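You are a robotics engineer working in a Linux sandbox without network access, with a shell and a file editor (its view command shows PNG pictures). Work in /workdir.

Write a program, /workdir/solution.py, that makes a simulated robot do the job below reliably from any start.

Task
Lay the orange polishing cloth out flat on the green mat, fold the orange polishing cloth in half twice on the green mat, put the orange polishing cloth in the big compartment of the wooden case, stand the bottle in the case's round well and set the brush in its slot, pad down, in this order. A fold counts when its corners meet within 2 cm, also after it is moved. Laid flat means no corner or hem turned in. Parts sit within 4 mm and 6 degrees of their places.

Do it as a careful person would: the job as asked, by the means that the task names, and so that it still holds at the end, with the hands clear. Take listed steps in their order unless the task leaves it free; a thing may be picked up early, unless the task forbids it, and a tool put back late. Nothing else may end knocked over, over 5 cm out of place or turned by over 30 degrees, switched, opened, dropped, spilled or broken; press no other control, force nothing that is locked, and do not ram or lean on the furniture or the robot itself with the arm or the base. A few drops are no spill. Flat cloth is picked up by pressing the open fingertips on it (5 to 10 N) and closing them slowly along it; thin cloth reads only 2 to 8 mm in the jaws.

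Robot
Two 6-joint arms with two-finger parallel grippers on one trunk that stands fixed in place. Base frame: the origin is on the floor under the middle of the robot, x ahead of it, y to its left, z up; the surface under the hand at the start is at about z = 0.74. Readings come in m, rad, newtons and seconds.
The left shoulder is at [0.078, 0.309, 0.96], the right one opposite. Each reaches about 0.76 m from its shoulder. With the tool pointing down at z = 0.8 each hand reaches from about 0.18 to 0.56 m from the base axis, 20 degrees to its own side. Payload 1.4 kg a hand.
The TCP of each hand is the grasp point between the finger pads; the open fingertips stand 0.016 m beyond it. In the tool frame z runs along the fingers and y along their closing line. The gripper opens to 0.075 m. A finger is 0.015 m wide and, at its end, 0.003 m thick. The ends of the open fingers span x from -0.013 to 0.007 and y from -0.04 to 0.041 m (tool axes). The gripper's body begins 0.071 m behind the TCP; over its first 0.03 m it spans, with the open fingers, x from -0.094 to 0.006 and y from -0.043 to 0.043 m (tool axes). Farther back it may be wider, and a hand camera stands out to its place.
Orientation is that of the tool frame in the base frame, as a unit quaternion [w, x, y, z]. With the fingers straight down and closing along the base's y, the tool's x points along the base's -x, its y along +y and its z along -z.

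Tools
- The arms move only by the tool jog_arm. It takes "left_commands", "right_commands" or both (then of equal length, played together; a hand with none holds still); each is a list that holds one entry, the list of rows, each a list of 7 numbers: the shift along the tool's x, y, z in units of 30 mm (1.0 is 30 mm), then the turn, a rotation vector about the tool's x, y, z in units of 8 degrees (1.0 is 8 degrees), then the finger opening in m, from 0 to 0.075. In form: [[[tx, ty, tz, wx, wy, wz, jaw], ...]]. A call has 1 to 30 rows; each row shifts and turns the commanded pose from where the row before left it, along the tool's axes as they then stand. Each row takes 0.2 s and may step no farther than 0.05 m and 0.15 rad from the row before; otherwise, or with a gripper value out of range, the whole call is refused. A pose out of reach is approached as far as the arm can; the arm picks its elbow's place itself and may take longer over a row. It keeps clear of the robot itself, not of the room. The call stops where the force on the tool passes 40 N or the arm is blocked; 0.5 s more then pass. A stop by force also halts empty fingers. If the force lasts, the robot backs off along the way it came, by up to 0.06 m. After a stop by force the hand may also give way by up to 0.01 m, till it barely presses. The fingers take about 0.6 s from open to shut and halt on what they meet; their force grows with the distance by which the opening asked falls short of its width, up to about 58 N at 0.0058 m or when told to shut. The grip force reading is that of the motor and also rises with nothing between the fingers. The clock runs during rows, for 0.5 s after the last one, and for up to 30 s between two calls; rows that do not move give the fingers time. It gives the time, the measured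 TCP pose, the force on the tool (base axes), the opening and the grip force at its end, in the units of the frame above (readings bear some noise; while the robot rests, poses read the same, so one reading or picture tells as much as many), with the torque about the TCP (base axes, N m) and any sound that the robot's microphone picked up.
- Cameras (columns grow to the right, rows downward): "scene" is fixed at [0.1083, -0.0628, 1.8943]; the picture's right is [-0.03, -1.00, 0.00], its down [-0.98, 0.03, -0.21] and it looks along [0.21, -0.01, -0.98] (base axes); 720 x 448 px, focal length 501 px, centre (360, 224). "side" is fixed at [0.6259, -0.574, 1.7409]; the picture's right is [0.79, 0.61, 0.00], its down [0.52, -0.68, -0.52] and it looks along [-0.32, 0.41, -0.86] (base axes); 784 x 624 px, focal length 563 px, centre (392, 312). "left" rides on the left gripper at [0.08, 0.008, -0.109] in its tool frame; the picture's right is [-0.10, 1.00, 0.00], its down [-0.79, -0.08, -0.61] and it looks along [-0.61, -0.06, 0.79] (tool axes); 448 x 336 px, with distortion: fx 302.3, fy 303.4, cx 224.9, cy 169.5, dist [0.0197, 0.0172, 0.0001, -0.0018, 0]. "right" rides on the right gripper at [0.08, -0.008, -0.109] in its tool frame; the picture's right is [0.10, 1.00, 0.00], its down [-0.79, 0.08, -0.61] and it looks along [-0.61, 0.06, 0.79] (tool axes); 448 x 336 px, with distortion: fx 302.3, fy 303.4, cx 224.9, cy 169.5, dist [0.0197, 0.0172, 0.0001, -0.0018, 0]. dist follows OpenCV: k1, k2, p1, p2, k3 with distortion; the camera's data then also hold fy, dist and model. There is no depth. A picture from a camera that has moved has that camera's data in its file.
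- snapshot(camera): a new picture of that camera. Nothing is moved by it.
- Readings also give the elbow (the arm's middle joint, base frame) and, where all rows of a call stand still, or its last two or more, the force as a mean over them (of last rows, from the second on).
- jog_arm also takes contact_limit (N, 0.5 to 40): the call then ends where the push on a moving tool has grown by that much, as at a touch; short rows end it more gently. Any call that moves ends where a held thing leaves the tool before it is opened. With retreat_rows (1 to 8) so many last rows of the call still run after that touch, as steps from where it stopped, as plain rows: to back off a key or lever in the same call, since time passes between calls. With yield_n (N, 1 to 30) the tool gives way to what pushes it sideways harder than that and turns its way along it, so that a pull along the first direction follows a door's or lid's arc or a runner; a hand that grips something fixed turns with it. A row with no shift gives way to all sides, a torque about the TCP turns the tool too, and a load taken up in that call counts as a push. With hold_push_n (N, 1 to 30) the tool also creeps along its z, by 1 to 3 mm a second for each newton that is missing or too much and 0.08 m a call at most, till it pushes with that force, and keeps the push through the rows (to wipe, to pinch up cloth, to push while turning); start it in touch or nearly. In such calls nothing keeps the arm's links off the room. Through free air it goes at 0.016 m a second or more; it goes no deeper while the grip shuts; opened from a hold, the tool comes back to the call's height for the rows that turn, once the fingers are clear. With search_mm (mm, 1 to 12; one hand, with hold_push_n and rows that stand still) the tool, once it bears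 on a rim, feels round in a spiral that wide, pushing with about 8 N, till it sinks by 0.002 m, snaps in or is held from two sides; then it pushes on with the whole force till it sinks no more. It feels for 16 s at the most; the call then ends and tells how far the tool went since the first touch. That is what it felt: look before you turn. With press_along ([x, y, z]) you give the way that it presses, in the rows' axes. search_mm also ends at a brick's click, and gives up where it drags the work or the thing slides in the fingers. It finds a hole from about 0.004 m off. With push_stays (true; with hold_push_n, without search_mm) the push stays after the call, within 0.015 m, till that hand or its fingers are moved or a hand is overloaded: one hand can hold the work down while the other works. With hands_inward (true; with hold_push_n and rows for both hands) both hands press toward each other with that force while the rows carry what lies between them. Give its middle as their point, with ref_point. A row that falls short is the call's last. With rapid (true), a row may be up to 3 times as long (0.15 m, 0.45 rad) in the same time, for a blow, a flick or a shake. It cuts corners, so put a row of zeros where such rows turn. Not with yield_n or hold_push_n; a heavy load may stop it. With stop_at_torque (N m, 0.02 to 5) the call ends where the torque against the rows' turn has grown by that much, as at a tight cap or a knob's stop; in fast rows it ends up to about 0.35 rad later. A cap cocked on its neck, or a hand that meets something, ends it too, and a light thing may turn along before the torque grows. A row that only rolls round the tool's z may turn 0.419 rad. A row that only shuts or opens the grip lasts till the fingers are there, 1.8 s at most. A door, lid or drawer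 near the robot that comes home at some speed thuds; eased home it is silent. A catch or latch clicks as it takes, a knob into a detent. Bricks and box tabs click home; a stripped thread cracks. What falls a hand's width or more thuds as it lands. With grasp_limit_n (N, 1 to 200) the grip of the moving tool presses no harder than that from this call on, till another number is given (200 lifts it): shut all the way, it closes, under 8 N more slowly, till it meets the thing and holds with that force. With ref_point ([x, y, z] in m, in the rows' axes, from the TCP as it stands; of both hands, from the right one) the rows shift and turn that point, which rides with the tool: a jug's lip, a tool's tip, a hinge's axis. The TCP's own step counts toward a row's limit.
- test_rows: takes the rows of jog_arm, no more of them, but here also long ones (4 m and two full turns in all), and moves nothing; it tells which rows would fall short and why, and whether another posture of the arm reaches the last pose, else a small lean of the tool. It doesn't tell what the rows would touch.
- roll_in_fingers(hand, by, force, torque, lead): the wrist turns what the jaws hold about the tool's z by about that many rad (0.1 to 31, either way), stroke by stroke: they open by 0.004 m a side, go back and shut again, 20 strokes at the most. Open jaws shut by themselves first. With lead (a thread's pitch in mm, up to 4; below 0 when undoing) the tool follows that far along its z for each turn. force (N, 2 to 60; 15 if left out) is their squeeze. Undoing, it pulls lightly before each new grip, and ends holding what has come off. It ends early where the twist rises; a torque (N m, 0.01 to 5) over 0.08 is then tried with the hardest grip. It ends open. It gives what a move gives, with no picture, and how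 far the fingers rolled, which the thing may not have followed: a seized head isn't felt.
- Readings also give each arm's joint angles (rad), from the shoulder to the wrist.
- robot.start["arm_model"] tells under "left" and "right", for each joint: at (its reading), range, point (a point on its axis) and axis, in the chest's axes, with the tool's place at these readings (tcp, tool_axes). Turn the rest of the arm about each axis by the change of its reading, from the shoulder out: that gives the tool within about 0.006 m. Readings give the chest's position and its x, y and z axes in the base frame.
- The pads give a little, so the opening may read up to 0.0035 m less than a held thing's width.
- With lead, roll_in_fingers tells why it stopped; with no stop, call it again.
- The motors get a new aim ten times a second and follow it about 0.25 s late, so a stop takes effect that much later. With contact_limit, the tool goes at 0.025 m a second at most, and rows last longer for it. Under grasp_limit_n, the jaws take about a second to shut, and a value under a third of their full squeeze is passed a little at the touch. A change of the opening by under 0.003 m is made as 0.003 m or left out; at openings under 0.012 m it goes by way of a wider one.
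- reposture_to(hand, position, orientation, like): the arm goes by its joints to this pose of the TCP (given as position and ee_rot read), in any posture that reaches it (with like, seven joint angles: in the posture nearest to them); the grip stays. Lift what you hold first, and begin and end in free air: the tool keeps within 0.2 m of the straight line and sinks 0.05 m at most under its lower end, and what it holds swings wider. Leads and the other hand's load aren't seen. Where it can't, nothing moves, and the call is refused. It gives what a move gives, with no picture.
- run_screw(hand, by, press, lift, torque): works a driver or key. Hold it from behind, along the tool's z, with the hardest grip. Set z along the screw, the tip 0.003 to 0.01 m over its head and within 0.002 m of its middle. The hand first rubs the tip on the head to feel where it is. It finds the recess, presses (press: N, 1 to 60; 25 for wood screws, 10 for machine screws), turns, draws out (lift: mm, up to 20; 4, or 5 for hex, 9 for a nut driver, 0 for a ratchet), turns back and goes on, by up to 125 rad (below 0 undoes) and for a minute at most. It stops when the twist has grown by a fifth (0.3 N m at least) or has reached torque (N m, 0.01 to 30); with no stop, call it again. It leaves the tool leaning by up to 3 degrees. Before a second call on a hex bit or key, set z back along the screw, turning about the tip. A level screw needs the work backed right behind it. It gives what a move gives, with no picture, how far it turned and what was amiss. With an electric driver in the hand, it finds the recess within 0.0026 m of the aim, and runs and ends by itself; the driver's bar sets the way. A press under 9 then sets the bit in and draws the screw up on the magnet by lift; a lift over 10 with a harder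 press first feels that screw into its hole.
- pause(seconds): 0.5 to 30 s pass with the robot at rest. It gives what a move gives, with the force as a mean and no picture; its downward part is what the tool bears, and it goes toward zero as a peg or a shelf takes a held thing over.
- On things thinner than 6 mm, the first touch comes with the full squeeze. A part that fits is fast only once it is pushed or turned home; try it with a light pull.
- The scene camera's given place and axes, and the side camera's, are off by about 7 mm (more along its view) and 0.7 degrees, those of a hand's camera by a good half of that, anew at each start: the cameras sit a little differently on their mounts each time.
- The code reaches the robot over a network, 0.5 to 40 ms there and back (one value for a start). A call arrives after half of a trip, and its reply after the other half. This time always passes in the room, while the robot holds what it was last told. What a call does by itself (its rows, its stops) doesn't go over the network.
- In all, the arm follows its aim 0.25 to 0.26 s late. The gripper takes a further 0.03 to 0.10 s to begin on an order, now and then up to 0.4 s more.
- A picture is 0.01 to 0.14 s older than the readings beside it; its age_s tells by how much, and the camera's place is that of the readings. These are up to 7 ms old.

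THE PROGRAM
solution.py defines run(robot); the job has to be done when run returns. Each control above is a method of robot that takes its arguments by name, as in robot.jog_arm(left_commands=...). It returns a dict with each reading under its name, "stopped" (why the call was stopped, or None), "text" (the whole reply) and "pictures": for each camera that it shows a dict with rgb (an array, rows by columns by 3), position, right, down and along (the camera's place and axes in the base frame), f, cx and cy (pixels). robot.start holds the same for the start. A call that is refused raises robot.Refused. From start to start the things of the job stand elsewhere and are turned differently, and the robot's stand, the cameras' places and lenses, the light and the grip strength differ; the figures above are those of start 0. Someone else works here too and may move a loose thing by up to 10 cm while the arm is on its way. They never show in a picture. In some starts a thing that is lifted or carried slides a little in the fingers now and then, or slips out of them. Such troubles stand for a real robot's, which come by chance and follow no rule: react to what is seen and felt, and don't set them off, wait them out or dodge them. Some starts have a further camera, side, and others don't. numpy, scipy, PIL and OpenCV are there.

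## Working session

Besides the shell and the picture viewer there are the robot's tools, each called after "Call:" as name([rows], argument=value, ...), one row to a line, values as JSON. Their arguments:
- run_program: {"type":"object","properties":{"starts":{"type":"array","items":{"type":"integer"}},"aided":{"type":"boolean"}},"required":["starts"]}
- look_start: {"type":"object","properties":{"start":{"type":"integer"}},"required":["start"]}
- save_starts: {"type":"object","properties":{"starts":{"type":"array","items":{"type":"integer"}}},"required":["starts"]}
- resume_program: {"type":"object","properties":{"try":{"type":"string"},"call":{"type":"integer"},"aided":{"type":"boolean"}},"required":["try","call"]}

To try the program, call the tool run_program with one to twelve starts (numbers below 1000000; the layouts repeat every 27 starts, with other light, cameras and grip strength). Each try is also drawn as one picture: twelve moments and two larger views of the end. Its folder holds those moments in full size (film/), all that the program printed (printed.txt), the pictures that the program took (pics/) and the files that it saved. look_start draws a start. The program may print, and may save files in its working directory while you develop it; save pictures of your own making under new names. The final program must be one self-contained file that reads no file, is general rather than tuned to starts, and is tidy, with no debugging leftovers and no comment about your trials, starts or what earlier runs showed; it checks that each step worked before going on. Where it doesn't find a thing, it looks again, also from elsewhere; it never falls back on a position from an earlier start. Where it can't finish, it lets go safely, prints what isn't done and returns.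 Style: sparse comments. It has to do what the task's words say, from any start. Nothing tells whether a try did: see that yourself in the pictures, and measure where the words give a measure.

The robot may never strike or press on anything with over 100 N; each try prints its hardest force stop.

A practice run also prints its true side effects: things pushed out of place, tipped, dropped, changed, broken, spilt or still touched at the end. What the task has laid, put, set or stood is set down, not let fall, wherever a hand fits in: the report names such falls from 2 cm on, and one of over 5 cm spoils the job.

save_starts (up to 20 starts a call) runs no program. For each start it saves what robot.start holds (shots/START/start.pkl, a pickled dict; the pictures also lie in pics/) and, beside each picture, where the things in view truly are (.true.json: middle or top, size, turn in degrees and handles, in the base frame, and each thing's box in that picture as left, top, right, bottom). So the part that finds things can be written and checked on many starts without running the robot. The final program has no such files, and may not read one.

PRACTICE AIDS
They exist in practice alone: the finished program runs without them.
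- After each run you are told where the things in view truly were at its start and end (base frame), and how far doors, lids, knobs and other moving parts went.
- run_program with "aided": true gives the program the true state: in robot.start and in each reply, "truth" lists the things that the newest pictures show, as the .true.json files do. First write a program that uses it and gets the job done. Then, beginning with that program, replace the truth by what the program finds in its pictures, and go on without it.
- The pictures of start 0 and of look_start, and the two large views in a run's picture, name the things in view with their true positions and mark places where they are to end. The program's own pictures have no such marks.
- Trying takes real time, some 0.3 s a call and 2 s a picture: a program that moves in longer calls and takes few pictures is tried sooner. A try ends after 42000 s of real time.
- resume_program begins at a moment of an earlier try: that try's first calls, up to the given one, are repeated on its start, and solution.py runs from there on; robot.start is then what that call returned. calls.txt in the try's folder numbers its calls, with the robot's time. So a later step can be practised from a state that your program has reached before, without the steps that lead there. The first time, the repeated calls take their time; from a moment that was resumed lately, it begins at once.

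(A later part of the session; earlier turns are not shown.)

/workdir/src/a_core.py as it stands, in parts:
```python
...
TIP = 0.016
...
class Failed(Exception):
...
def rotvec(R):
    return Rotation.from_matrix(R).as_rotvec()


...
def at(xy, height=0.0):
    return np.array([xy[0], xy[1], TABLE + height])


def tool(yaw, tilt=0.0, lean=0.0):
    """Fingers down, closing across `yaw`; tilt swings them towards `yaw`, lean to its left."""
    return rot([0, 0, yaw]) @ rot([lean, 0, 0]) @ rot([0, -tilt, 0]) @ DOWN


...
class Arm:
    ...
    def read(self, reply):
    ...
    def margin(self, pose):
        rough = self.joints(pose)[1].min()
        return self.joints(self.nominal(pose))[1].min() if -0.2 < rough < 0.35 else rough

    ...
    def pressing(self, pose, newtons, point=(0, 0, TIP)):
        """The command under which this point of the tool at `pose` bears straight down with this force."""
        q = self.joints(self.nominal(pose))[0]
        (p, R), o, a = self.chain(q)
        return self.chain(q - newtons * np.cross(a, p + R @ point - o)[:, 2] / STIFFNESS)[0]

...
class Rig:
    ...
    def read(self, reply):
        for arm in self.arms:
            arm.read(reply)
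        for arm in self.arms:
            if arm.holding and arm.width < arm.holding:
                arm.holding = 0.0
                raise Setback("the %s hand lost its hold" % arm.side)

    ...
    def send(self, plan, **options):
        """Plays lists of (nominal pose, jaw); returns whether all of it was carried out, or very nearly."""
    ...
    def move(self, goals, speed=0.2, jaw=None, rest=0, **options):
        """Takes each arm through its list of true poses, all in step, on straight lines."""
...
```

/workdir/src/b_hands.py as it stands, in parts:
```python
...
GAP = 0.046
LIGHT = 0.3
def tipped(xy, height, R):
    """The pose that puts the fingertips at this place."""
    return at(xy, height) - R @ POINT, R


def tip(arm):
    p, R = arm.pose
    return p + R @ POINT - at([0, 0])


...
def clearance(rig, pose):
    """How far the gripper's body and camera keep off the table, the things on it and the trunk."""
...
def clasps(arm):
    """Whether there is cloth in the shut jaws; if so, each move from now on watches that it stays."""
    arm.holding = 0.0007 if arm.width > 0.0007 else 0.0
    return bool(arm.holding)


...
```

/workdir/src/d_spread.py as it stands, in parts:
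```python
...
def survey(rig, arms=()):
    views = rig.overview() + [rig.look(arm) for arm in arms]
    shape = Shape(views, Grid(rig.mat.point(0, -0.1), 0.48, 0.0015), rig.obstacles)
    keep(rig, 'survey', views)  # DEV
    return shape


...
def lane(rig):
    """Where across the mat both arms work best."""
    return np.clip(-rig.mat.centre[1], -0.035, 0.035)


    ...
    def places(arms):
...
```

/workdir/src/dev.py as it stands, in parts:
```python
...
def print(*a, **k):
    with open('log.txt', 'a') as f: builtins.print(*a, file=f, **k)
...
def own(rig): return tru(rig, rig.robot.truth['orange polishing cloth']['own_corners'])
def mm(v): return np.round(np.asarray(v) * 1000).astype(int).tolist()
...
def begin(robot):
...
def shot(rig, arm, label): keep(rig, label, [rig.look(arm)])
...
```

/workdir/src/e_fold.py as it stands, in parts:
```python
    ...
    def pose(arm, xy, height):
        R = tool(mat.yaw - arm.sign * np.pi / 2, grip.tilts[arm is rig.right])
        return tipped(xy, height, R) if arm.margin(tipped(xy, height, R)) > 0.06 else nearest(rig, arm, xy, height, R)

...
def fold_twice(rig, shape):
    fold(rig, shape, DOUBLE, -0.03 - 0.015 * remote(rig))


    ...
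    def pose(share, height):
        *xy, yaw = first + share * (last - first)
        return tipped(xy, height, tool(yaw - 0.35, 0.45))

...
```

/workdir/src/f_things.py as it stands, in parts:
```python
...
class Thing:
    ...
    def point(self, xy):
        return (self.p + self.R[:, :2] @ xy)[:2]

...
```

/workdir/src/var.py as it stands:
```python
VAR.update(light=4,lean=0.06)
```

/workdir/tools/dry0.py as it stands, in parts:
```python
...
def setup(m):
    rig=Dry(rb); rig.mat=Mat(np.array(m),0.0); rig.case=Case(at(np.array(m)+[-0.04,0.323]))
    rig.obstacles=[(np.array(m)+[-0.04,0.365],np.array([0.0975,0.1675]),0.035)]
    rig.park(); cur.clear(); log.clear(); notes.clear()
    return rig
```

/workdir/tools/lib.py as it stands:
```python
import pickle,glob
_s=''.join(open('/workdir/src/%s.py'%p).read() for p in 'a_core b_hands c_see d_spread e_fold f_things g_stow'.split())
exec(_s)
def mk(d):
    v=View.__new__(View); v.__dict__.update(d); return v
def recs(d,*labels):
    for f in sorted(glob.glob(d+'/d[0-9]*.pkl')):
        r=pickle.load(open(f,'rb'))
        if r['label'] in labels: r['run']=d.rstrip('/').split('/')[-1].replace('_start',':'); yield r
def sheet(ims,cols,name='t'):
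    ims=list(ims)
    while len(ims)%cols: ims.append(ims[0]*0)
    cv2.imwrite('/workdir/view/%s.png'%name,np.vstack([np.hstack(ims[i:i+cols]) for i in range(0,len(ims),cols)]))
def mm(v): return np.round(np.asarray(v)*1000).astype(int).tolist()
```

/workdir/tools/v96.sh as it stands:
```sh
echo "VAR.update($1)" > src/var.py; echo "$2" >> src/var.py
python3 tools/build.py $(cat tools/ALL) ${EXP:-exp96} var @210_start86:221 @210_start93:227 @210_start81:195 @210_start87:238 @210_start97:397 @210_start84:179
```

```bash
cd /workdir && cat > src/exp97.py <<'EOF'
def slow_pinch(rig, places, gap=GAP, push=6.0, floor=0.0, ease=0.0, light=LIGHT):
    c0 = own(rig)[rig.order]
    def bear(steps):
        rig.send({arm: [(arm.pressing(tipped(xy, floor, R), force), jaw) for force, jaw in steps] for arm, (xy, R) in places.items()})
        shot(rig, rig.right, 'f')
        print('   jaw', mm(rig.right.width), mm((own(rig)[rig.order] - c0)[:, 0]), *['%s x%.1f z%.1f l%.1f' % (a.side[0], 1e3 * (tip(a)[0] - xy[0]), 1e3 * tip(a)[2], np.degrees(rotvec(a.pose[1] @ R.T)[1])) for a, (xy, R) in places.items()])
    down = {arm: [tipped(xy, floor + h, R) for h in (0.03, 0.008)] for arm, (xy, R) in places.items()}
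    rig.move(down, speed=0.12, jaw=gap)
    bear([(force, gap) for force in np.linspace(0, push, 4)])
    for j in (0.069, 0.062, 0.052, 0.04, 0.03, 0.019):
        bear([(push, (j + rig.right.jaw) / 2), (push, j)])
    raise Failed('done')
def main(robot):
    global LIMIT, pinch
    LIMIT = 9999; pinch = slow_pinch
    rig = begin(robot)
    fold_twice(rig, survey(rig))
EOF
EXP=exp97 sh tools/v96.sh "light=4,lean=0"; cat tools/rl.sh; grep -n "def lane" -A6 src/*.py | head -30; grep -n "def remote" -A4 src/d_spread.py; cat src/c_see.py
```

```text
for d in "$@"; do for f in /workdir/runs/${d}_*; do grep -E "shut2|hang|laid|free[12]|turned|under|wedged| bay |square| end |setback|EXC|! |jog" $f/log.txt | grep -v "turn_square" | sed -E "s/^ +(\[[0-9]+\])? ?//; s/ b \[.*//; s#/[0-9]+ # #; s/ +/ /g; s/shut2 \S+ \S+ tilt 0 \S+/shut/" | cut -c1-150 | tr '\n' '|' | sed "s#^#$(basename $f) #"; echo; done; done
src/d_spread.py:32:def lane(rig):
src/d_spread.py-33-    """Where across the mat both arms work best."""
src/d_spread.py-34-    return np.clip(-rig.mat.centre[1], -0.035, 0.035)
src/d_spread.py-35-
src/d_spread.py-36-
src/d_spread.py-37-def remote(rig):
src/d_spread.py-38-    """From 0 to 1: how much the mat strains the left arm's reach."""
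37:def remote(rig):
38-    """From 0 to 1: how much the mat strains the left arm's reach."""
39-    return np.interp(norm(rig.mat.centre - rig.left.base), (0.58, 0.62), (0, 1))
40-
41-


# ---------------------------------------------------------------- seeing the cloth

SIDE = 0.254
FLAT, STRIP, TURNED, SQUARE = (SIDE, SIDE), (SIDE / 2, SIDE), (SIDE, SIDE / 2), (SIDE / 2, SIDE / 2)


def grow(mask, size):
    return cv2.dilate(mask.astype(np.uint8), np.ones((size, size), np.uint8)) > 0


def cloth_pixels(view, dimmest=-1.2):
    """Masks of the cloth and of the bare table or mat; everything else hides the table."""
    red, yellow, light = np.moveaxis(chroma(view.rgb) - view.wood, -1, 0)
    cloth = (red > 0.09 + 0.3 * np.maximum(yellow, 0)) & (light > dimmest)
    mat = red < -0.42
    border = grow(cloth, 5) & grow(mat, 5)
    cloth |= border & (red > -0.1) & (yellow > -0.25) & ~grow(~cloth & ~border & (np.abs(red) < 0.1), 3)
    bare = (mat | border | (np.abs(red - 0.3 * yellow) < 0.1) & (yellow > -0.17) & (light > -1.1)) & ~cloth
    return cloth & (view.hidden == 0), bare & (view.hidden == 0)


class Corner:
    """A bend of the outline, with straight lines fitted to both its sides."""

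    def __init__(self, shape, index):
        ring, step = shape.ring, shape.spacing
        self.index = index
        self.sides, self.lengths, lines, rough, known = [], [], [], [], []
        for sense in (1, -1):
            run = (index + sense * np.arange(int(0.27 / step))) % len(ring)
            near = slice(int(0.007 / step), int(0.034 / step))
            mean, along = fit_line(ring[run[near]])
            lines.append((mean, along))
            rough.append(np.std(cross(along, ring[run[near]] - mean)))
            known.append(shape.sure[run[:near.stop]].mean())
            length = 0.034
            while length < 0.26 and shape.sure[run[int(length / step)]]:
                points = ring[run[near.start:int((length + 0.008) / step)]]
                mean, along = fit_line(points)
                if np.abs(cross(along, points - mean)).max() > 0.002 + 0.015 * length:
                    break
                length += 0.008
            self.sides.append(lines[-1][1])
            self.lengths.append(length)
        (p, u), (q, v) = lines
        self.angle = np.arccos(np.clip(u @ v, -1, 1))
        self.xy = p + u * cross(q - p, v) / cross(u, v) if abs(cross(u, v)) > 0.3 else ring[index]
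        self.inward = unit(u + v)
        self.blunt = np.linalg.norm(ring - self.xy, axis=1).min()
        self.rough, self.known = max(rough), min(known)
        self.cost = ((self.angle - np.pi / 2) / 0.17) ** 2 + (self.blunt / (0.001 + shape.grain)) ** 2
        self.cost += (self.rough / 0.0007) ** 2 + 10 * (1 - self.known) + sum(0.03 / n for n in self.lengths)


def cross(a, b):
    return a[..., 0] * b[..., 1] - a[..., 1] * b[..., 0]


def fit_line(points):
    mean = points.mean(0)
    along = np.linalg.svd(points - mean, full_matrices=False)[2][0]
    return mean, along * np.sign(along @ (points[-1] - points[0]) + 1e-12)


class Shape:
    """The cloth's outline on the table, as these views show it."""

    def __init__(self, views, grid, hidden=(), height=0.001, dimmest=-1.2):
        self.grid, points = grid, grid.points(height)
        seen, free = [], []
        for view in views:
            cloth, bare = cloth_pixels(view, dimmest)
            seen.append(view.sample(cv2.GaussianBlur(cloth.astype(np.float32), (0, 0), 0.6), points))
            free.append(view.sample(cv2.GaussianBlur(bare.astype(np.float32), (0, 0), 0.6), points))
        self.grain = min(norm(v.pos - points[len(points) // 2, len(points) // 2]) / v.K[0, 0] for v in views)
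        self.bare = np.max(free, 0) > 0.5
        mask = (np.max(seen, 0) > 0.5) & ~self.bare
        for centre, half, _ in hidden:
            mask &= (np.abs(grid.xy - centre) > half).any(-1)
        self.mask = ndi.binary_fill_holes(largest(ndi.binary_opening(mask, iterations=1)))
        self.area = self.mask.sum() * grid.step ** 2
        self.corners = []
        if self.area < 0.001:
            return
        self.centre = grid.xy[self.mask].mean(0)
        ring = cv2.findContours(self.mask.astype(np.uint8), cv2.RETR_EXTERNAL, cv2.CHAIN_APPROX_NONE)[0][0][:, 0, ::-1]
        ring = ndi.gaussian_filter1d(grid.origin + ring * grid.step, 1.0, axis=0, mode="wrap")
        run = np.r_[0, np.cumsum(np.linalg.norm(np.roll(ring, -1, 0) - ring, axis=1))]
        self.spacing = 0.001
        even = np.arange(0, run[-1], self.spacing)
        ring = np.stack([np.interp(even, run, np.r_[c, c[0]]) for c in ring.T], 1)
        self.ring = ring = ring if cross(ring, np.roll(ring, -1, 0)).sum() > 0 else ring[::-1]
        along = unit(np.roll(ring, -8, 0) - np.roll(ring, 8, 0))
        self.inward = np.c_[-along[:, 1], along[:, 0]]
        self.sure = grid.value(self.bare, ring - self.inward * (0.002 + 1.5 * self.grain)) > 0.5
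        ahead, behind = unit(np.roll(ring, -18, 0) - ring), unit(ring - np.roll(ring, 18, 0))
        bend = np.arctan2(cross(behind, ahead), (behind * ahead).sum(1))
        peaks = np.nonzero((bend > 0.6) & (bend == ndi.maximum_filter1d(bend, 25, mode="wrap")))[0]
        self.corners = sorted((Corner(self, i) for i in peaks), key=lambda c: c.cost)

    def depth(self):
        """How far each place lies inside the outline."""
        return (ndi.distance_transform_edt(self.mask) - ndi.distance_transform_edt(~self.mask)) * self.grid.step

    def deepest(self, among=True):
        return self.grid.xy.reshape(-1, 2)[np.argmax(self.depth() * among)]

    def box(self):
        """The four outermost points, by their signs along x and y, and how far the outline strays from their sides."""
        yaw = wrap(np.radians(cv2.minAreaRect(self.ring.astype(np.float32))[2]), np.pi / 2)
        keys = (1, 1), (-1, 1), (-1, -1), (1, -1)
        points = np.array([self.ring[np.argmax(self.ring @ way(yaw + heading(key)))] for key in keys])
        outside = cross(self.ring[:, None] - points, unit(np.roll(points, -1, 0) - points)).max(1)
        return dict(zip(keys, points)), np.abs(outside).max()

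    def misfit(self, size, curl=0.0):
        """The pose of the rectangle of this size that fits best, and the outline's greatest distance from it.
        Corners that curl up look short, so they get this allowance."""
        centre, half = self.centre, np.array(size) / 2
        yaw = wrap(np.radians(cv2.minAreaRect(self.ring.astype(np.float32))[2]), np.pi / 2)
        for _ in range(4):
            axes = rot([0, 0, yaw])[:2, :2]
            local = (self.ring - centre) @ axes
            over = np.abs(local) - half
            out = axes.T[np.argmax(over, 1)] * np.sign(local[np.arange(len(local)), np.argmax(over, 1)])[:, None]
            step = np.linalg.lstsq(np.c_[out, cross(self.ring - centre, out)], over.max(1), rcond=None)[0]
            centre, yaw = centre + step[:2], yaw + step[2]
        blunt = [np.linalg.norm(local - half * key, axis=1).min() - self.grain for key in product((-1, 1), repeat=2)]
        stray = np.abs(over.max(1)) - curl * (over.min(1) > -0.03)
        return centre, yaw, max(stray.max(), max(blunt) - curl)

    def chamfer(self, size):
        """How far the bluntest corner falls short of where its hems would meet."""
        centre, yaw, _ = self.misfit(size)
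        gaps = []
        for key in product((-1, 1), repeat=2):
            over = (self.ring - centre) @ rot([0, 0, yaw])[:2, :2] * key - np.array(size) / 2
            hems = [np.median(over[(over[:, k] > -0.04) & (np.abs(over[:, 1 - k] + 0.035) < 0.012), k]) for k in (0, 1)]
            gaps.append((sum(hems) - over.sum(1).max()) / np.sqrt(2))
        return max(gaps)

    def skew(self):
        """By how much the far hem of the flat cloth is shifted to the left of the near one."""
        centre, yaw, _ = self.misfit(FLAT)
        x, y = ((self.grid.xy[self.mask] - centre) @ rot([0, 0, yaw])[:2, :2]).T
        return SIDE * np.corrcoef(x, y)[0, 1]

    def fits(self, size, within):
        return self.area > 0.7 * size[0] * size[1] and self.misfit(size)[2] < within
```

Call:
resume_program(try="210_start93", call=227, aided=true)

```text
start 93: the program ran to its end; ended at 389 s after 23 calls; force stops 0; side effects: care cloth is still touched; picture: runs/216_start93/film.png
truly, at the start (base frame, m): orange polishing cloth middle [0.416, -0.271, 0.757], its own corners [[0.419, -0.165, 0.741], [0.416, -0.246, 0.741], [0.467, -0.361, 0.741], [0.456, -0.253, 0.741]], 25% lying open; green mat top [0.475, -0.005, 0.74], turned -90.0 degrees; big compartment of the wooden case top [0.435, 0.348, 0.75], turned -90.0 degrees; cleaner bottle middle [0.471, 0.583, 0.789], turned -25.0 degrees; record brush middle [0.399, 0.482, 0.76], turned -81.0 degrees; cleaning job tray middle [0.435, 0.36, 0.747], turned -90.0 degrees; wooden case middle [0.435, 0.318, 0.758], turned -90.0 degrees
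truly, at the end (base frame, m): orange polishing cloth middle [0.455, 0.006, 0.744], its own corners [[0.345, -0.041, 0.741], [0.548, -0.066, 0.741], [0.549, -0.062, 0.742], [0.354, -0.045, 0.742]], 41% lying open; green mat top [0.475, -0.005, 0.74], turned -90.0 degrees; big compartment of the wooden case top [0.435, 0.348, 0.75], turned -90.0 degrees; cleaner bottle middle [0.471, 0.583, 0.789], turned -25.0 degrees; record brush middle [0.399, 0.482, 0.76], turned -81.0 degrees; wooden case middle [0.435, 0.318, 0.758], turned -90.0 degrees; cleaning job tray middle [0.435, 0.36, 0.747], turned -90.0 degrees
truly, parts that move: channel one fader slides from 0 (shut) to 70 (open) mm: 0 at the start, 0 to 0 on the way, 0 at the end; channel two fader slides from 0 (shut) to 70 (open) mm: 8 at the start, 8 to 8 on the way, 8 at the end; channel three fader slides from 0 (shut) to 70 (open) mm: 4 at the start, 4 to 4 on the way, 4 at the end; channel four fader slides from 0 (shut) to 70 (open) mm: 0 at the start, 0 to 0 on the way, 0 at the end; channel five fader slides from 0 (shut) to 70 (open) mm: 8 at the start, 8 to 8 on the way, 8 at the end; channel six fader slides from 0 (shut) to 70 (open) mm: 4 at the start, 4 to 4 on the way, 4 at the end
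```

Call:
resume_program(try="210_start86", call=221, aided=true)

```text
start 86: the program ran to its end; ended at 378 s after 24 calls; force stops 0; side effects: care cloth is still touched; picture: runs/217_start86/film.png
truly, at the start (base frame, m): orange polishing cloth middle [0.467, -0.252, 0.757], its own corners [[0.46, -0.149, 0.741], [0.478, -0.227, 0.741], [0.525, -0.346, 0.741], [0.504, -0.221, 0.75]], 23% lying open; green mat top [0.475, 0.045, 0.74], turned -90.0 degrees; big compartment of the wooden case top [0.435, 0.398, 0.75], turned -90.0 degrees; cleaner bottle middle [0.495, 0.646, 0.789], turned -20.0 degrees; record brush middle [0.399, 0.532, 0.76], turned -81.0 degrees; cleaning job tray middle [0.435, 0.41, 0.747], turned -90.0 degrees; wooden case middle [0.435, 0.368, 0.758], turned -90.0 degrees
truly, at the end (base frame, m): orange polishing cloth middle [0.452, -0.001, 0.744], its own corners [[0.33, -0.022, 0.742], [0.53, -0.089, 0.742], [0.531, -0.088, 0.743], [0.338, -0.027, 0.743]], 43% lying open; green mat top [0.475, 0.045, 0.74], turned -90.0 degrees; big compartment of the wooden case top [0.435, 0.398, 0.75], turned -90.0 degrees; cleaner bottle middle [0.495, 0.646, 0.789], turned -20.0 degrees; record brush middle [0.399, 0.532, 0.76], turned -81.0 degrees; wooden case middle [0.435, 0.368, 0.758], turned -90.0 degrees; cleaning job tray middle [0.435, 0.41, 0.747], turned -90.0 degrees
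truly, parts that move: channel one fader slides from 0 (shut) to 70 (open) mm: 0 at the start, 0 to 0 on the way, 0 at the end; channel two fader slides from 0 (shut) to 70 (open) mm: 8 at the start, 8 to 8 on the way, 8 at the end; channel three fader slides from 0 (shut) to 70 (open) mm: 4 at the start, 4 to 4 on the way, 4 at the end; channel four fader slides from 0 (shut) to 70 (open) mm: 0 at the start, 0 to 0 on the way, 0 at the end; channel five fader slides from 0 (shut) to 70 (open) mm: 8 at the start, 8 to 8 on the way, 8 at the end; channel six fader slides from 0 (shut) to 70 (open) mm: 4 at the start, 4 to 4 on the way, 4 at the end; effect fader slides from 0 (shut) to 70 (open) mm: 0 at the start, 0 to 0 on the way, 0 at the end; group fader slides from 0 (shut) to 70 (open) mm: 0 at the start, 0 to 0 on the way, 0 at the end
```

```bash
cd /workdir && cat runs/216_*/log.txt runs/217_*/log.txt
```

```text
   jaw 75 [0, 0, 1, 0] l x-0.4 z-1.4 l0.1 r x-0.4 z-0.1 l0.2
   jaw 68 [4, 4, 2, -2] l x-2.8 z-1.6 l0.3 r x0.8 z-0.3 l0.2
   jaw 60 [6, 7, -2, -6] l x-2.4 z-1.7 l0.5 r x-0.7 z-0.3 l0.4
   jaw 50 [12, 12, -6, -11] l x-1.2 z-1.6 l0.1 r x-0.4 z-0.3 l0.3
   jaw 39 [17, 17, -13, -19] l x-2.7 z-1.4 l0.2 r x-0.3 z-0.2 l0.2
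   jaw 29 [23, 22, -16, -22] l x-2.4 z-1.3 l0.2 r x-0.7 z-0.2 l0.4
   jaw 18 [26, 28, -20, -22] l x-2.5 z-1.3 l0.3 r x-0.7 z-0.3 l0.2
EXC <run_path>.Failed: done [('main', 2365), ('fold_twice', 1601), ('fold', 1572)]
   jaw 75 [0, 0, 0, 0] l x-0.8 z-1.4 l0.0 r x-2.4 z-1.8 l0.7
   jaw 68 [2, 2, -3, -4] l x-0.8 z-1.6 l0.2 r x-3.2 z-2.0 l0.8
   jaw 61 [6, 6, -7, -7] l x-1.1 z-1.5 l0.1 r x-2.9 z-2.0 l0.9
   jaw 52 [10, 10, -11, -11] l x-0.6 z-1.5 l0.2 r x-2.9 z-1.9 l0.7
   jaw 39 [17, 17, -18, -18] l x-0.7 z-1.5 l0.2 r x-2.9 z-2.1 l0.8
   jaw 29 [21, 21, -23, -23] l x-1.0 z-1.5 l0.2 r x-2.9 z-2.1 l0.6
   ! stopped 243 row 1 (right hand): the held thing left the tool; the commanded pose is now the ['slow_pinch', 'bear', 'send'] [0.5, -0.3, -0.7] [1.0, 0.2, 0.0] [0.474, 0.0472, 0.7619] [0.4388, -0.039, 0.7679]
   jaw 18 [18, 22, -26, -24] l x-0.9 z-1.7 l-0.0 r x-3.2 z-2.4 l1.1
EXC <run_path>.Failed: done [('main', 2365), ('fold_twice', 1601), ('fold', 1572)]
```

```bash
cd /workdir && python3 - <<'EOF'
s = open('src/exp97.py').read()
s = s.replace("""    raise Failed('done')
""", """    bear([(light, 0.019)] * 2)
    for j in (0.012, 0.0):
        bear([(light, (j + rig.right.jaw) / 2), (light, j)])
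    rig.move({arm: tipped(xy, floor + 0.015, R) for arm, (xy, R) in places.items()}, speed=0.1)
    return all([clasps(arm) for arm in places])
""")
open('src/exp97.py', 'w').write(s)
EOF
EXP=exp97 sh tools/v96.sh "light=4,lean=0"
```

```text
(no output)
```

Call:
resume_program(try="210_start93", call=227, aided=true)

```text
start 93: the program ran to its end; ended at 400 s after 44 calls; force stops 0; side effects: none; picture: runs/218_start93/film.png
truly, at the start (base frame, m): orange polishing cloth middle [0.416, -0.271, 0.757], its own corners [[0.419, -0.165, 0.741], [0.416, -0.246, 0.741], [0.467, -0.361, 0.741], [0.456, -0.253, 0.741]], 25% lying open; green mat top [0.475, -0.005, 0.74], turned -90.0 degrees; big compartment of the wooden case top [0.435, 0.348, 0.75], turned -90.0 degrees; cleaner bottle middle [0.471, 0.583, 0.789], turned -25.0 degrees; record brush middle [0.399, 0.482, 0.76], turned -81.0 degrees; cleaning job tray middle [0.435, 0.36, 0.747], turned -90.0 degrees; wooden case middle [0.435, 0.318, 0.758], turned -90.0 degrees
truly, at the end (base frame, m): orange polishing cloth middle [0.408, 0.0, 0.743], its own corners [[0.328, -0.05, 0.741], [0.354, -0.062, 0.743], [0.358, -0.061, 0.741], [0.345, -0.059, 0.744]], 28% lying open; green mat top [0.475, -0.005, 0.74], turned -90.0 degrees; big compartment of the wooden case top [0.435, 0.348, 0.75], turned -90.0 degrees; cleaner bottle middle [0.471, 0.583, 0.789], turned -25.0 degrees; record brush middle [0.399, 0.482, 0.76], turned -81.0 degrees; wooden case middle [0.435, 0.318, 0.758], turned -90.0 degrees; cleaning job tray middle [0.435, 0.36, 0.747], turned -90.0 degrees
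truly, parts that move: channel one fader slides from 0 (shut) to 70 (open) mm: 0 at the start, 0 to 0 on the way, 0 at the end; channel two fader slides from 0 (shut) to 70 (open) mm: 8 at the start, 8 to 8 on the way, 8 at the end; channel three fader slides from 0 (shut) to 70 (open) mm: 4 at the start, 4 to 4 on the way, 4 at the end; channel four fader slides from 0 (shut) to 70 (open) mm: 0 at the start, 0 to 0 on the way, 0 at the end; channel five fader slides from 0 (shut) to 70 (open) mm: 8 at the start, 8 to 8 on the way, 8 at the end; channel six fader slides from 0 (shut) to 70 (open) mm: 4 at the start, 4 to 4 on the way, 4 at the end
```

Call:
resume_program(try="210_start86", call=221, aided=true)

```text
start 86: the program ran to its end; ended at 395 s after 43 calls; force stops 0; side effects: none; picture: runs/219_start86/film.png
truly, at the start (base frame, m): orange polishing cloth middle [0.467, -0.252, 0.757], its own corners [[0.46, -0.149, 0.741], [0.478, -0.227, 0.741], [0.525, -0.346, 0.741], [0.504, -0.221, 0.75]], 23% lying open; green mat top [0.475, 0.045, 0.74], turned -90.0 degrees; big compartment of the wooden case top [0.435, 0.398, 0.75], turned -90.0 degrees; cleaner bottle middle [0.495, 0.646, 0.789], turned -20.0 degrees; record brush middle [0.399, 0.532, 0.76], turned -81.0 degrees; cleaning job tray middle [0.435, 0.41, 0.747], turned -90.0 degrees; wooden case middle [0.435, 0.368, 0.758], turned -90.0 degrees
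truly, at the end (base frame, m): orange polishing cloth middle [0.418, 0.004, 0.743], its own corners [[0.343, -0.049, 0.741], [0.369, -0.057, 0.741], [0.371, -0.062, 0.741], [0.353, -0.051, 0.743]], 27% lying open; green mat top [0.475, 0.045, 0.74], turned -90.0 degrees; big compartment of the wooden case top [0.435, 0.398, 0.75], turned -90.0 degrees; cleaner bottle middle [0.495, 0.646, 0.789], turned -20.0 degrees; record brush middle [0.399, 0.532, 0.76], turned -81.0 degrees; wooden case middle [0.435, 0.368, 0.758], turned -90.0 degrees; cleaning job tray middle [0.435, 0.41, 0.747], turned -90.0 degrees
truly, parts that move: channel one fader slides from 0 (shut) to 70 (open) mm: 0 at the start, 0 to 0 on the way, 0 at the end; channel two fader slides from 0 (shut) to 70 (open) mm: 8 at the start, 8 to 8 on the way, 8 at the end; channel three fader slides from 0 (shut) to 70 (open) mm: 4 at the start, 4 to 4 on the way, 4 at the end; channel four fader slides from 0 (shut) to 70 (open) mm: 0 at the start, 0 to 0 on the way, 0 at the end; channel five fader slides from 0 (shut) to 70 (open) mm: 8 at the start, 8 to 8 on the way, 8 at the end; channel six fader slides from 0 (shut) to 70 (open) mm: 4 at the start, 4 to 4 on the way, 4 at the end; effect fader slides from 0 (shut) to 70 (open) mm: 0 at the start, 0 to 0 on the way, 0 at the end; group fader slides from 0 (shut) to 70 (open) mm: 0 at the start, 0 to 0 on the way, 0 at the end
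```

```bash
cd /workdir && cat runs/218_*/log.txt runs/219_*/log.txt | cut -c1-170; G=1 python3 tools/fp.py f,tent 5 300 218_start93:2:12 219_start86:2:12
```

```text
   jaw 75 [0, 0, 1, 0] l x-0.4 z-1.4 l0.1 r x-0.4 z-0.1 l0.2
   jaw 68 [4, 4, 2, -2] l x-2.8 z-1.6 l0.3 r x0.8 z-0.3 l0.2
   jaw 60 [6, 7, -2, -6] l x-2.4 z-1.7 l0.5 r x-0.5 z-0.3 l0.3
   jaw 50 [12, 12, -6, -11] l x-1.2 z-1.5 l0.1 r x-0.2 z-0.3 l0.3
   jaw 39 [17, 17, -12, -18] l x-3.2 z-1.5 l0.3 r x-0.2 z-0.3 l0.3
   jaw 30 [24, 23, -16, -22] l x-2.6 z-1.4 l0.2 r x0.4 z-0.3 l0.2
   jaw 19 [28, 29, -18, -21] l x-2.4 z-1.5 l0.2 r x1.0 z-0.2 l-0.3
   jaw 19 [28, 29, -18, -21] l x-1.0 z1.3 l-0.0 r x3.7 z2.2 l-0.5
   jaw 11 [29, 33, -21, -22] l x-0.4 z1.3 l-0.2 r x3.6 z2.1 l-0.5
   ! stopped 255 row 1 (right hand): the held thing left the tool; the commanded pose is now the ['slow_pinch', 'bear', 'send'] [1.5, 0.3, 0.1] [0.8, 0.1, -0.9] [0.4592, 
   jaw 3 [22, 31, -26, -25] l x1.6 z1.3 l0.1 r x4.1 z2.1 l-1.0
  [258] shut2 g7516 e19 tilt 0 [129,122,-122,-124] [-15,-19,35,35] [9,6,-4,0] w 2527
  [261] tent l [91, 96] true [] [] w 25
  [262] tent r [106, 90] true [108, 95, -86, -88] [-3, -12, -14, -17] w 27
[262 388s] pinched open 0.38 top 56 [[-137,-26,1],[55,-65,1],[54,-62,2],[-125,-36,2]] w [25, 27]
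  [265] hang2  43/43 [[-5,-6,18],[38,-10,17],[16,-11,16]] b [-255, -43, 30]
  [267] laid2  30/30 [[14,-9,3],[28,-11,0],[25,-12,2]] b [-146, -42, 1]
  [270] free2  32/32 [[17,-9,3],[30,-11,0],[26,-12,2]] b [-147, -45, 1]
   jaw 75 [0, -1, 0, 0] l x-0.8 z-1.2 l0.1 r x-2.9 z-2.2 l0.8
   jaw 69 [2, 2, -3, -3] l x-0.5 z-1.4 l0.1 r x-2.8 z-2.1 l1.1
   jaw 61 [7, 7, -7, -7] l x-0.6 z-1.5 l0.1 r x-3.2 z-2.2 l1.0
   jaw 51 [11, 11, -12, -12] l x-0.4 z-1.5 l0.2 r x-3.4 z-2.2 l1.0
   jaw 38 [17, 17, -18, -18] l x-0.7 z-1.5 l0.2 r x-3.3 z-2.2 l0.9
   jaw 29 [22, 22, -23, -23] l x-0.7 z-1.5 l0.2 r x-3.3 z-2.2 l1.1
   jaw 18 [26, 27, -29, -28] l x-1.1 z-1.5 l0.1 r x-3.6 z-2.2 l0.9
   jaw 18 [26, 27, -29, -28] l x-0.3 z1.2 l-0.0 r x0.4 z1.7 l0.3
   jaw 11 [27, 33, -28, -26] l x0.5 z1.5 l0.1 r x0.5 z1.9 l0.0
   jaw 3 [27, 33, -29, -27] l x0.8 z1.4 l-0.1 r x0.8 z2.0 l0.0
  [251] shut2 g7516 e19 tilt 0 [130,125,-126,-124] [-24,-32,31,30] [2,1,3,3] w 2527
  [254] tent l [89, 92] true [] [] w 25
  [255] tent r [99, 94] true [101, 89, -89, -90] [-14, -17, -14, -13] w 27
[255 382s] pinched open 0.38 top 58 [[-134,-71,2],[47,-128,1],[48,-127,1],[-124,-77,2]] w [25, 27]
  [258] hang2  32/37 [[4,-9,20],[30,-11,18],[30,7,17]] b [-252, -92, 31]
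  [260] laid2  30/30 [[12,-2,0],[28,-10,-2],[25,-6,-2]] b [-135, -98, 3]
  [263] free2  31/31 [[10,-2,2],[28,-13,0],[26,-8,0]] b [-132, -94, 1]
Traceback (most recent call last):
  File "/workdir/tools/fp.py", line 23, in <module>
    sheet(ims,cols)
    ~~~~~^^^^^^^^^^
  File "/workdir/tools/lib.py", line 13, in sheet
    cv2.imwrite('/workdir/view/%s.png'%name,np.vstack([np.hstack(ims[i:i+cols]) for i in range(0,len(ims),cols)]))
                                            ~~~~~~~~~^^^^^^^^^^^^^^^^^^^^^^^^^^^^^^^^^^^^^^^^^^^^^^^^^^^^^^^^^^^^
    return _nx.concatenate(arrs, 0, dtype=dtype, casting=casting)
           ~~~~~~~~~~~~~~~^^^^^^^^^^^^^^^^^^^^^^^^^^^^^^^^^^^^^^^
ValueError: need at least one array to concatenate
```

View /workdir/view/t.png

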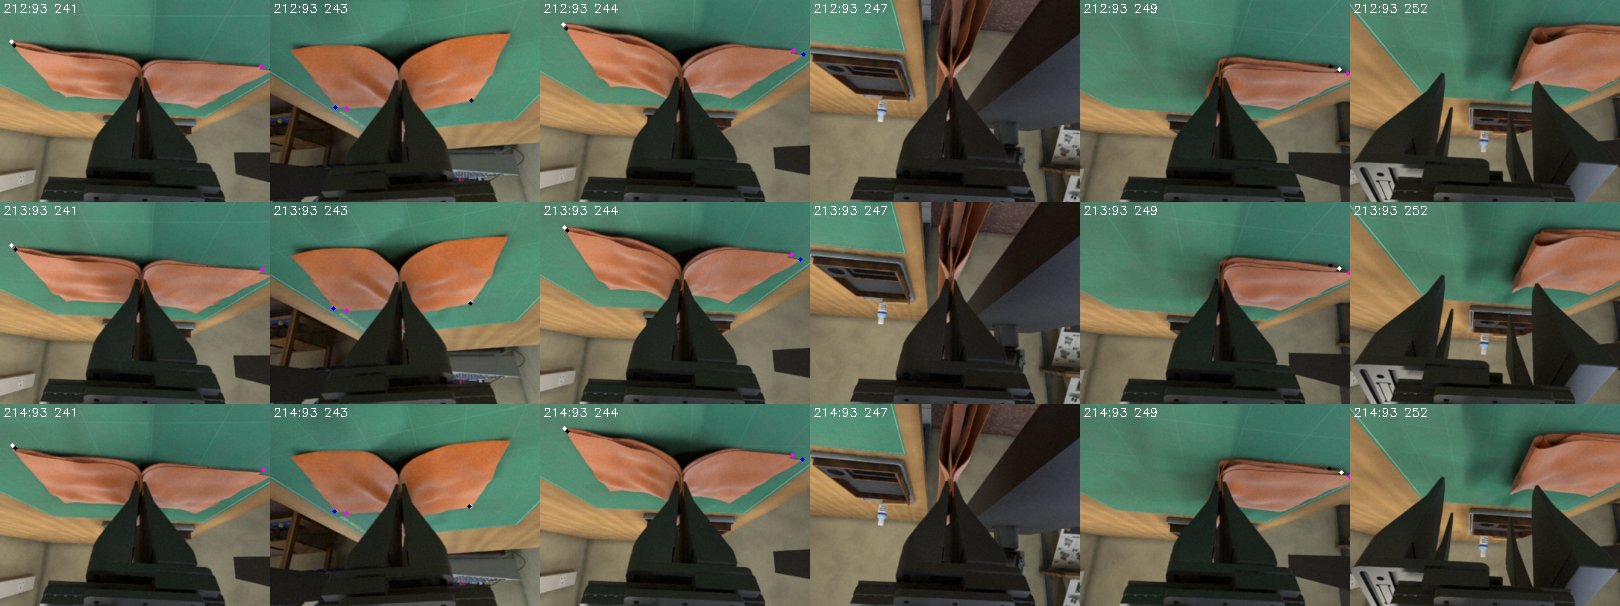

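```bash
cd /workdir && cat tools/dry0.py tools/dry12.py tools/fp.py; ls runs/218_start93 | head -30; grep -n "def inspect" -A22 src/d_spread.py; grep -n "def survey" -A10 src/d_spread.py; grep -n "def release" -A16 src/*.py | grep d_spread; grep -n "def locate_case" -A22 src/g_stow.py src/f_things.py
```

```text
import sys,pickle,numpy as np,re
src=''.join(open(f'/workdir/src/{p}.py').read() for p in 'a_core b_hands c_see d_spread e_fold f_things g_stow'.split())
exec(src)
import builtins
notes=[]; V=1
def print(*a): notes.append(' '.join(map(str,a)).strip()) if 'offs' not in a[0] else 0
def all3(*a): pass
def shot(*a): pass
def gauge(*a): pass
def mm(v): return np.round(np.asarray(v)*1000).astype(int).tolist()
last=[]
def keep(*a,**k): pass
def unmoved(*a): return True
def must(ok,what=''):
    if not ok: notes.append('MUST '+what)
start=pickle.load(open('/workdir/shots/0/start.pkl','rb'))
class RB: pass
rb=RB(); rb.start=start
MATS=[(0.475,-0.155),(0.525,-0.155),(0.525,-0.005),(0.475,0.045),(0.475,-0.105),(0.425,-0.055),(0.525,-0.105),(0.475,-0.005),(0.525,-0.055),(0.475,-0.055),(0.425,-0.105),(0.425,-0.005),(0.575,-0.055)]
log=[]; cur=[]; full={}
def say(rig,what,*a,**k):
    if cur:
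        c=np.array(cur); full[what]=c; log.append((what,c[:,0].min(),c[:,1].min(),c[:,2].min(),c[:,3].min())); cur.clear()
class Dry(Rig):
    def look(s,c): pass
    def send(s,plan,**o):
        for i in range(max(map(len,plan.values()))):
            for a,st in plan.items():
                a.command,a.jaw=st[min(i,len(st)-1)]; a.reading=a.command; a.width=max(a.jaw,0.002)
            cur.append([*(a.joints(a.command)[1].min() if a in plan else 9 for a in s.arms),apart({a:a.aim for a in s.arms}),min(clearance(s,raised(a.aim,0.006+max(0,-(a.aim[0]+a.aim[1]@POINT)[2]+TABLE))).min()>-0.005 for a in s.arms)])
        return True
class Sh:
    def __init__(s,c,yaw,size):
        s.c,s.yaw=np.array(c),yaw; last.append(s); h=np.array(size)/2
        t=np.linspace(-1,1,30); s.ring=s.c+np.vstack([np.c_[t*h[0],0*t+k*h[1]] for k in(1,-1)]+[np.c_[0*t+k*h[0],t*h[1]] for k in (1,-1)])@rot([0,0,yaw])[:2,:2].T
    def box(s): return {k:s.c+rot([0,0,s.yaw])[:2,:2]@(np.array(k)*0.125) for k in product((1,-1),repeat=2)},0
    def misfit(s,size): return s.c,s.yaw,0.003
def setup(m):
    rig=Dry(rb); rig.mat=Mat(np.array(m),0.0); rig.case=Case(at(np.array(m)+[-0.04,0.323]))
    rig.obstacles=[(np.array(m)+[-0.04,0.365],np.array([0.0975,0.1675]),0.035)]
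    rig.park(); cur.clear(); log.clear(); notes.clear()
    return rig
exec(open('/workdir/tools/dry0.py').read())
for m in [(0.475,-0.155),(0.525,-0.155),(0.525,-0.005),(0.475,0.045),(0.425,-0.055),(0.425,-0.105),(0.575,-0.055)]:
    rig=setup(m); rig.edge=-0.185; o=[]
    for y in (0.02,0.06,0.1):
      for lean in (0.8,1.0,1.15):
        def P(t,yaw=0):
            R=tool(yaw,t,-lean); toe=np.array([0,0.02+0.003,TIP]); return at(rig.mat.point(-0.045,y))-R@toe,R
        t=max(np.arange(-0.3,0.65,0.05),key=lambda t:min(0.12,rig.left.margin(P(t)))-0.01*abs(t))
        o.append('%.2f/%.2f/%d'%(t,rig.left.margin(P(t)),1000*clearance(rig,P(t)).min()))
      o.append('|')
    builtins.print(m,*o)
import sys; sys.path.insert(0,'/workdir/tools')
from lib import *
import os
# fp.py labels cols W run:lo:hi ... : hand pictures and plan views with the true corners
labs,cols,W=sys.argv[1].split(','),int(sys.argv[2]),int(sys.argv[3]); Hh=W*3//4; ims=[]
C=[(255,0,0),(255,255,255),(0,0,0),(255,0,255)]
for a in sys.argv[4:]:
    d,*rg=a.split(':'); lo,hi=map(int,rg) if rg else (0,9999)
    for dd in sorted(glob.glob('/workdir/runs/%s'%d)):
      for r in recs(dd,*labs):
        if not lo<=r['n']<=hi: continue
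        vs=[mk(v) for v in r['views']]
        if vs[0].rgb.shape[0]==336:
            im=cv2.resize(vs[0].rgb,(W,Hh),interpolation=cv2.INTER_AREA if W<448 else cv2.INTER_CUBIC); P=vs[0].project(r['own'])*W/448
        else:
            c=np.array(r['truth']['orange polishing cloth']['centre']); v=min(vs,key=lambda v:norm(c-v.pos)/v.K[0,0])
            k=W/(float(os.environ.get('S',0.3))*v.K[0,0]/norm(c-v.pos)); u=v.project(c[None])[0]
            M=np.array([[k,0,W/2-k*u[0]],[0,k,Hh/2-k*u[1]]]); im=cv2.warpAffine(v.rgb,M,(W,Hh),flags=cv2.INTER_CUBIC); P=v.project(r['own'])@M[:,:2].T+M[:,2]
        im=im[...,::-1].copy()
        for p,c in zip(P,C): cv2.circle(im,tuple(int(x) for x in np.clip(p,-999,999)),2,c,-1)
        cv2.putText(im,'%s %d'%(r['run'],r['n']),(3,12),0,0.4,(255,255,255),1); ims.append(im)
      while len(ims)%int(os.environ.get('G',cols)): ims.append(ims[0]*0)
sheet(ims,cols)
calls.txt
d001.pkl
d002.pkl
d003.pkl
d004.pkl
d005.pkl
d006.pkl
d007.pkl
d008.pkl
d009.pkl
d010.pkl
d011.pkl
d012.pkl
d013.pkl
d014.pkl
d015.pkl
d016.pkl
d017.pkl
film
film.png
log.txt
pics
printed.txt
solution.py
state.pkl
9:def survey(rig, arms=()):
10-    views = rig.overview() + [rig.look(arm) for arm in arms]
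11-    shape = Shape(views, Grid(rig.mat.point(0, -0.1), 0.48, 0.0015), rig.obstacles)
12-    keep(rig, 'survey', views)  # DEV
13-    return shape
14-
15-
16-def search(rig):
17-    """Looks for the cloth with the fixed cameras, then with each hand; None if the left hand has fetched it."""
18-    spots = ((rig.right, (0, -0.3)), (rig.right, (-0.15, -0.1)), (rig.right, (0.15, -0.4)), (rig.left, (-0.15, 0.1)),
19-             (rig.left, (0.15, 0.2)), (rig.left, (0, 0.5)))
src/d_spread.py:108:def release(rig, arms):
src/d_spread.py-109-    let_go(rig, arms)
src/d_spread.py-110-    rig.park(*arms)
src/d_spread.py-111-
src/d_spread.py-112-
src/d_spread.py-113-def put_down(rig):
src/d_spread.py-114-    """Lowers whatever cloth the hands hold to the mat before they let go."""
src/d_spread.py-115-    arms = [arm for arm in rig.arms if arm.holding]
src/d_spread.py-116-    if arms:
src/d_spread.py-117-        middle = np.mean([tip(arm)[:2] for arm in arms], 0)
src/d_spread.py-118-        shift = rig.mat.point(*np.clip(rig.mat.local(middle), (-0.08, -0.3), (0.1, 0.08))) - middle
src/d_spread.py-119-        carry(rig, {arm: [[*(tip(arm)[:2] + shift), height, facing(arm.aim[1])] for height in (tip(arm)[2], 0.015)]
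src/d_spread.py-120-                    for arm in arms})
src/d_spread.py-121-    release(rig, rig.arms)
src/d_spread.py-122-
src/d_spread.py-123-
src/d_spread.py-124-def trail(rig, arm, length):
src/g_stow.py:27:def locate_case(rig):
src/g_stow.py-28-    for views in vantages(rig):
src/g_stow.py-29-        rig.case = find_case(rig, views)
src/g_stow.py-30-        if rig.case:
src/g_stow.py-31-            rig.obstacles = [(rig.case.point(TRAY_CENTRE), np.abs(rig.case.R[:2, :2]) @ TRAY_HALF, 0.035)]
src/g_stow.py-32-            return views
src/g_stow.py-33-    raise Failed("the case is not to be seen")
src/g_stow.py-34-
src/g_stow.py-35-
src/g_stow.py-36-def locate(rig, kind):
src/g_stow.py-37-    """The thing as the hand's camera shows it from close by."""
src/g_stow.py-38-    find = find_bottle if kind is Bottle else find_brush
src/g_stow.py-39-    for views in chain([locate_case(rig)], vantages(rig)):
src/g_stow.py-40-        found = sorted((t for view in views for t in find(rig, view)), key=lambda t: -t.score - t.faintest)
src/g_stow.py-41-        for thing in found[:2]:
src/g_stow.py-42-            tell(rig, 'coarse', thing)  # DEV
src/g_stow.py-43-            view = inspect(rig, rig.left, thing.p + thing.R[:, 2] * 0.03)
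src/g_stow.py-44-            thing.fit(view, 0.006, 0.06)
src/g_stow.py-45-            tell(rig, 'close', thing, view)  # DEV
src/g_stow.py-46-            if thing.shows(view) or thing.fit(view, 0.005, 0.1, 0.005, 0.12).shows(view):
src/g_stow.py-47-                return thing
src/g_stow.py-48-    raise Failed("the %s is not to be seen" % kind.name)
src/g_stow.py-49-
```

View /workdir/runs/218_start93/film.png

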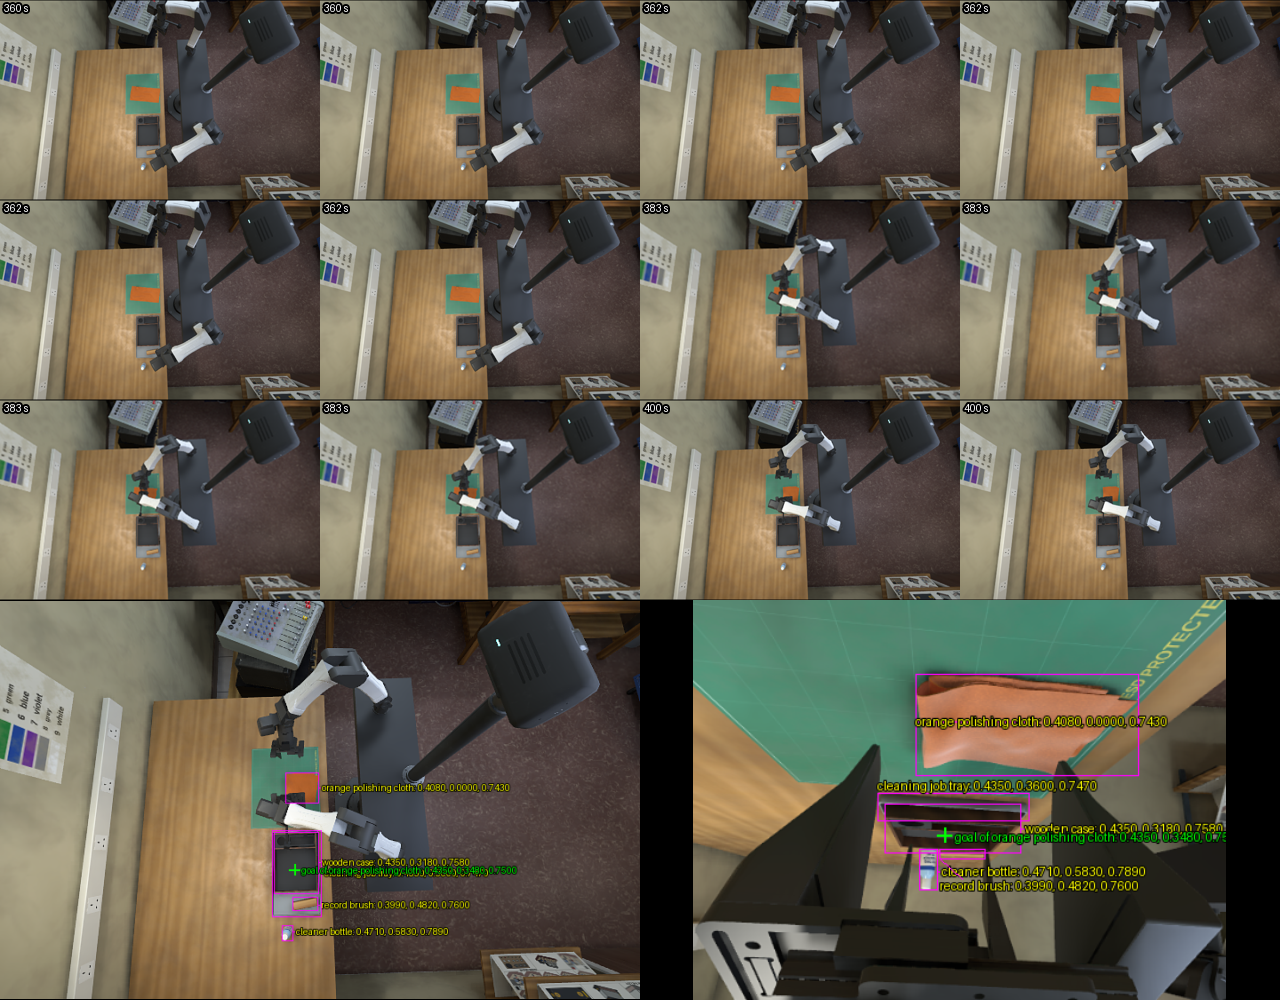

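```bash
cd /workdir && cat > tools/dry13.py <<'EOF'
exec(open('/workdir/tools/dry0.py').read())
for m in [(0.475,-0.155),(0.525,-0.155),(0.525,-0.005),(0.475,0.045),(0.425,-0.055),(0.575,-0.055)]:
  for arm in 'left','right':
    rig=setup(m); rig.edge=-0.185; o=[]; a=getattr(rig,arm)
    for yaw in (0,0.25*a.sign,np.pi):
      for lean in (0.85,1.05):
        def P(x,h=0.0):
            R=tool(yaw,0,-a.sign*lean*np.sign(np.cos(yaw))); toe=np.array([0,0.015*a.sign*np.sign(np.cos(yaw)),TIP]); return at(rig.mat.point(x,lane(rig)+a.sign*0.036),h)-R@toe,R
        xs=[x for x in np.arange(-0.24,0.1,0.005) if a.margin(P(x))>0.05]
        o.append('%d..%d c%d'%(1000*min(xs,default=0),1000*max(xs,default=0),1000*clearance(rig,P(-0.04))[0]))
      o.append('|')
    builtins.print(m,arm[0],*o)
EOF
python3 tools/dry13.py; grep -n "def inspect" -A22 src/f_things.py src/g_stow.py
```

```text
(0.475, -0.155) l -240..35 c20 -240..55 c11 | -240..80 c2 -240..95 c-3 | -240..-189 c20 -240..-154 c11 |
(0.475, -0.155) r -240..65 c28 -240..60 c11 | -240..95 c28 -240..95 c11 | 0..0 c28 0..0 c11 |
(0.525, -0.155) l -240..-14 c20 -240..5 c11 | -240..30 c2 -240..55 c-3 | -240..-240 c20 -240..-204 c11 |
(0.525, -0.155) r -240..15 c28 -240..10 c11 | -240..70 c28 -240..75 c11 | 0..0 c28 0..0 c11 |
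(0.525, -0.005) l -240..15 c28 -240..25 c11 | -240..65 c28 -240..85 c11 | 0..0 c28 0..0 c11 |
(0.525, -0.005) r -240..15 c28 -240..25 c11 | -240..65 c28 -240..85 c11 | 0..0 c28 0..0 c11 |
(0.475, 0.045) l -240..70 c28 -240..75 c11 | -240..95 c28 -240..95 c11 | 0..0 c28 0..0 c11 |
(0.475, 0.045) r -240..65 c28 -240..75 c11 | -240..95 c28 -240..95 c11 | 0..0 c28 0..0 c11 |
(0.425, -0.055) l -240..95 c20 -240..95 c11 | -240..95 c2 -199..95 c-3 | -240..-209 c20 0..0 c11 |
(0.425, -0.055) r -240..95 c28 -240..95 c11 | -240..95 c28 -199..95 c11 | 0..0 c28 0..0 c11 |
(0.575, -0.055) l -240..-34 c20 -240..-24 c11 | -240..10 c2 -240..30 c-3 | 0..0 c20 0..0 c11 |
(0.575, -0.055) r -240..-29 c28 -240..-24 c11 | -240..20 c28 -240..35 c11 | 0..0 c28 0..0 c11 |
src/g_stow.py:5:def inspect(rig, arm, point, height=0.15):
src/g_stow.py-6-    """A picture from the hand, taken as steeply over the point as the arm can."""
src/g_stow.py-7-    for tilt in np.arange(-0.1, 1.0, 0.05):
src/g_stow.py-8-        R = tool(arm.bearing(point), tilt)
src/g_stow.py-9-        sight, p = R @ unit([-0.42, 0, 1]), point - R @ arm.lens
src/g_stow.py-10-        pose = p + sight * (TABLE + height - (p + R @ POINT)[2]) / sight[2], R
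src/g_stow.py-11-        if arm.margin(pose) > 0.1 and clear(rig, pose):
src/g_stow.py-12-            break
src/g_stow.py-13-    rig.swing({arm: pose})
src/g_stow.py-14-    return rig.look(arm)
src/g_stow.py-15-
src/g_stow.py-16-
src/g_stow.py-17-def vantages(rig):
src/g_stow.py-18-    """Ever new sets of pictures: from the fixed cameras, then from the hand at several places."""
src/g_stow.py-19-    for spot in (None, None, (0, 0.3), (0, 0.5), (0.15, 0.55), (0.15, 0.3), None):
src/g_stow.py-20-        if spot is None:
src/g_stow.py-21-            rig.park()
src/g_stow.py-22-            yield rig.overview() + [rig.look(rig.left)]
src/g_stow.py-23-        else:
src/g_stow.py-24-            yield [inspect(rig, rig.left, at(rig.mat.point(*spot)), 0.22)]
src/g_stow.py-25-
src/g_stow.py-26-
src/g_stow.py-27-def locate_case(rig):
```

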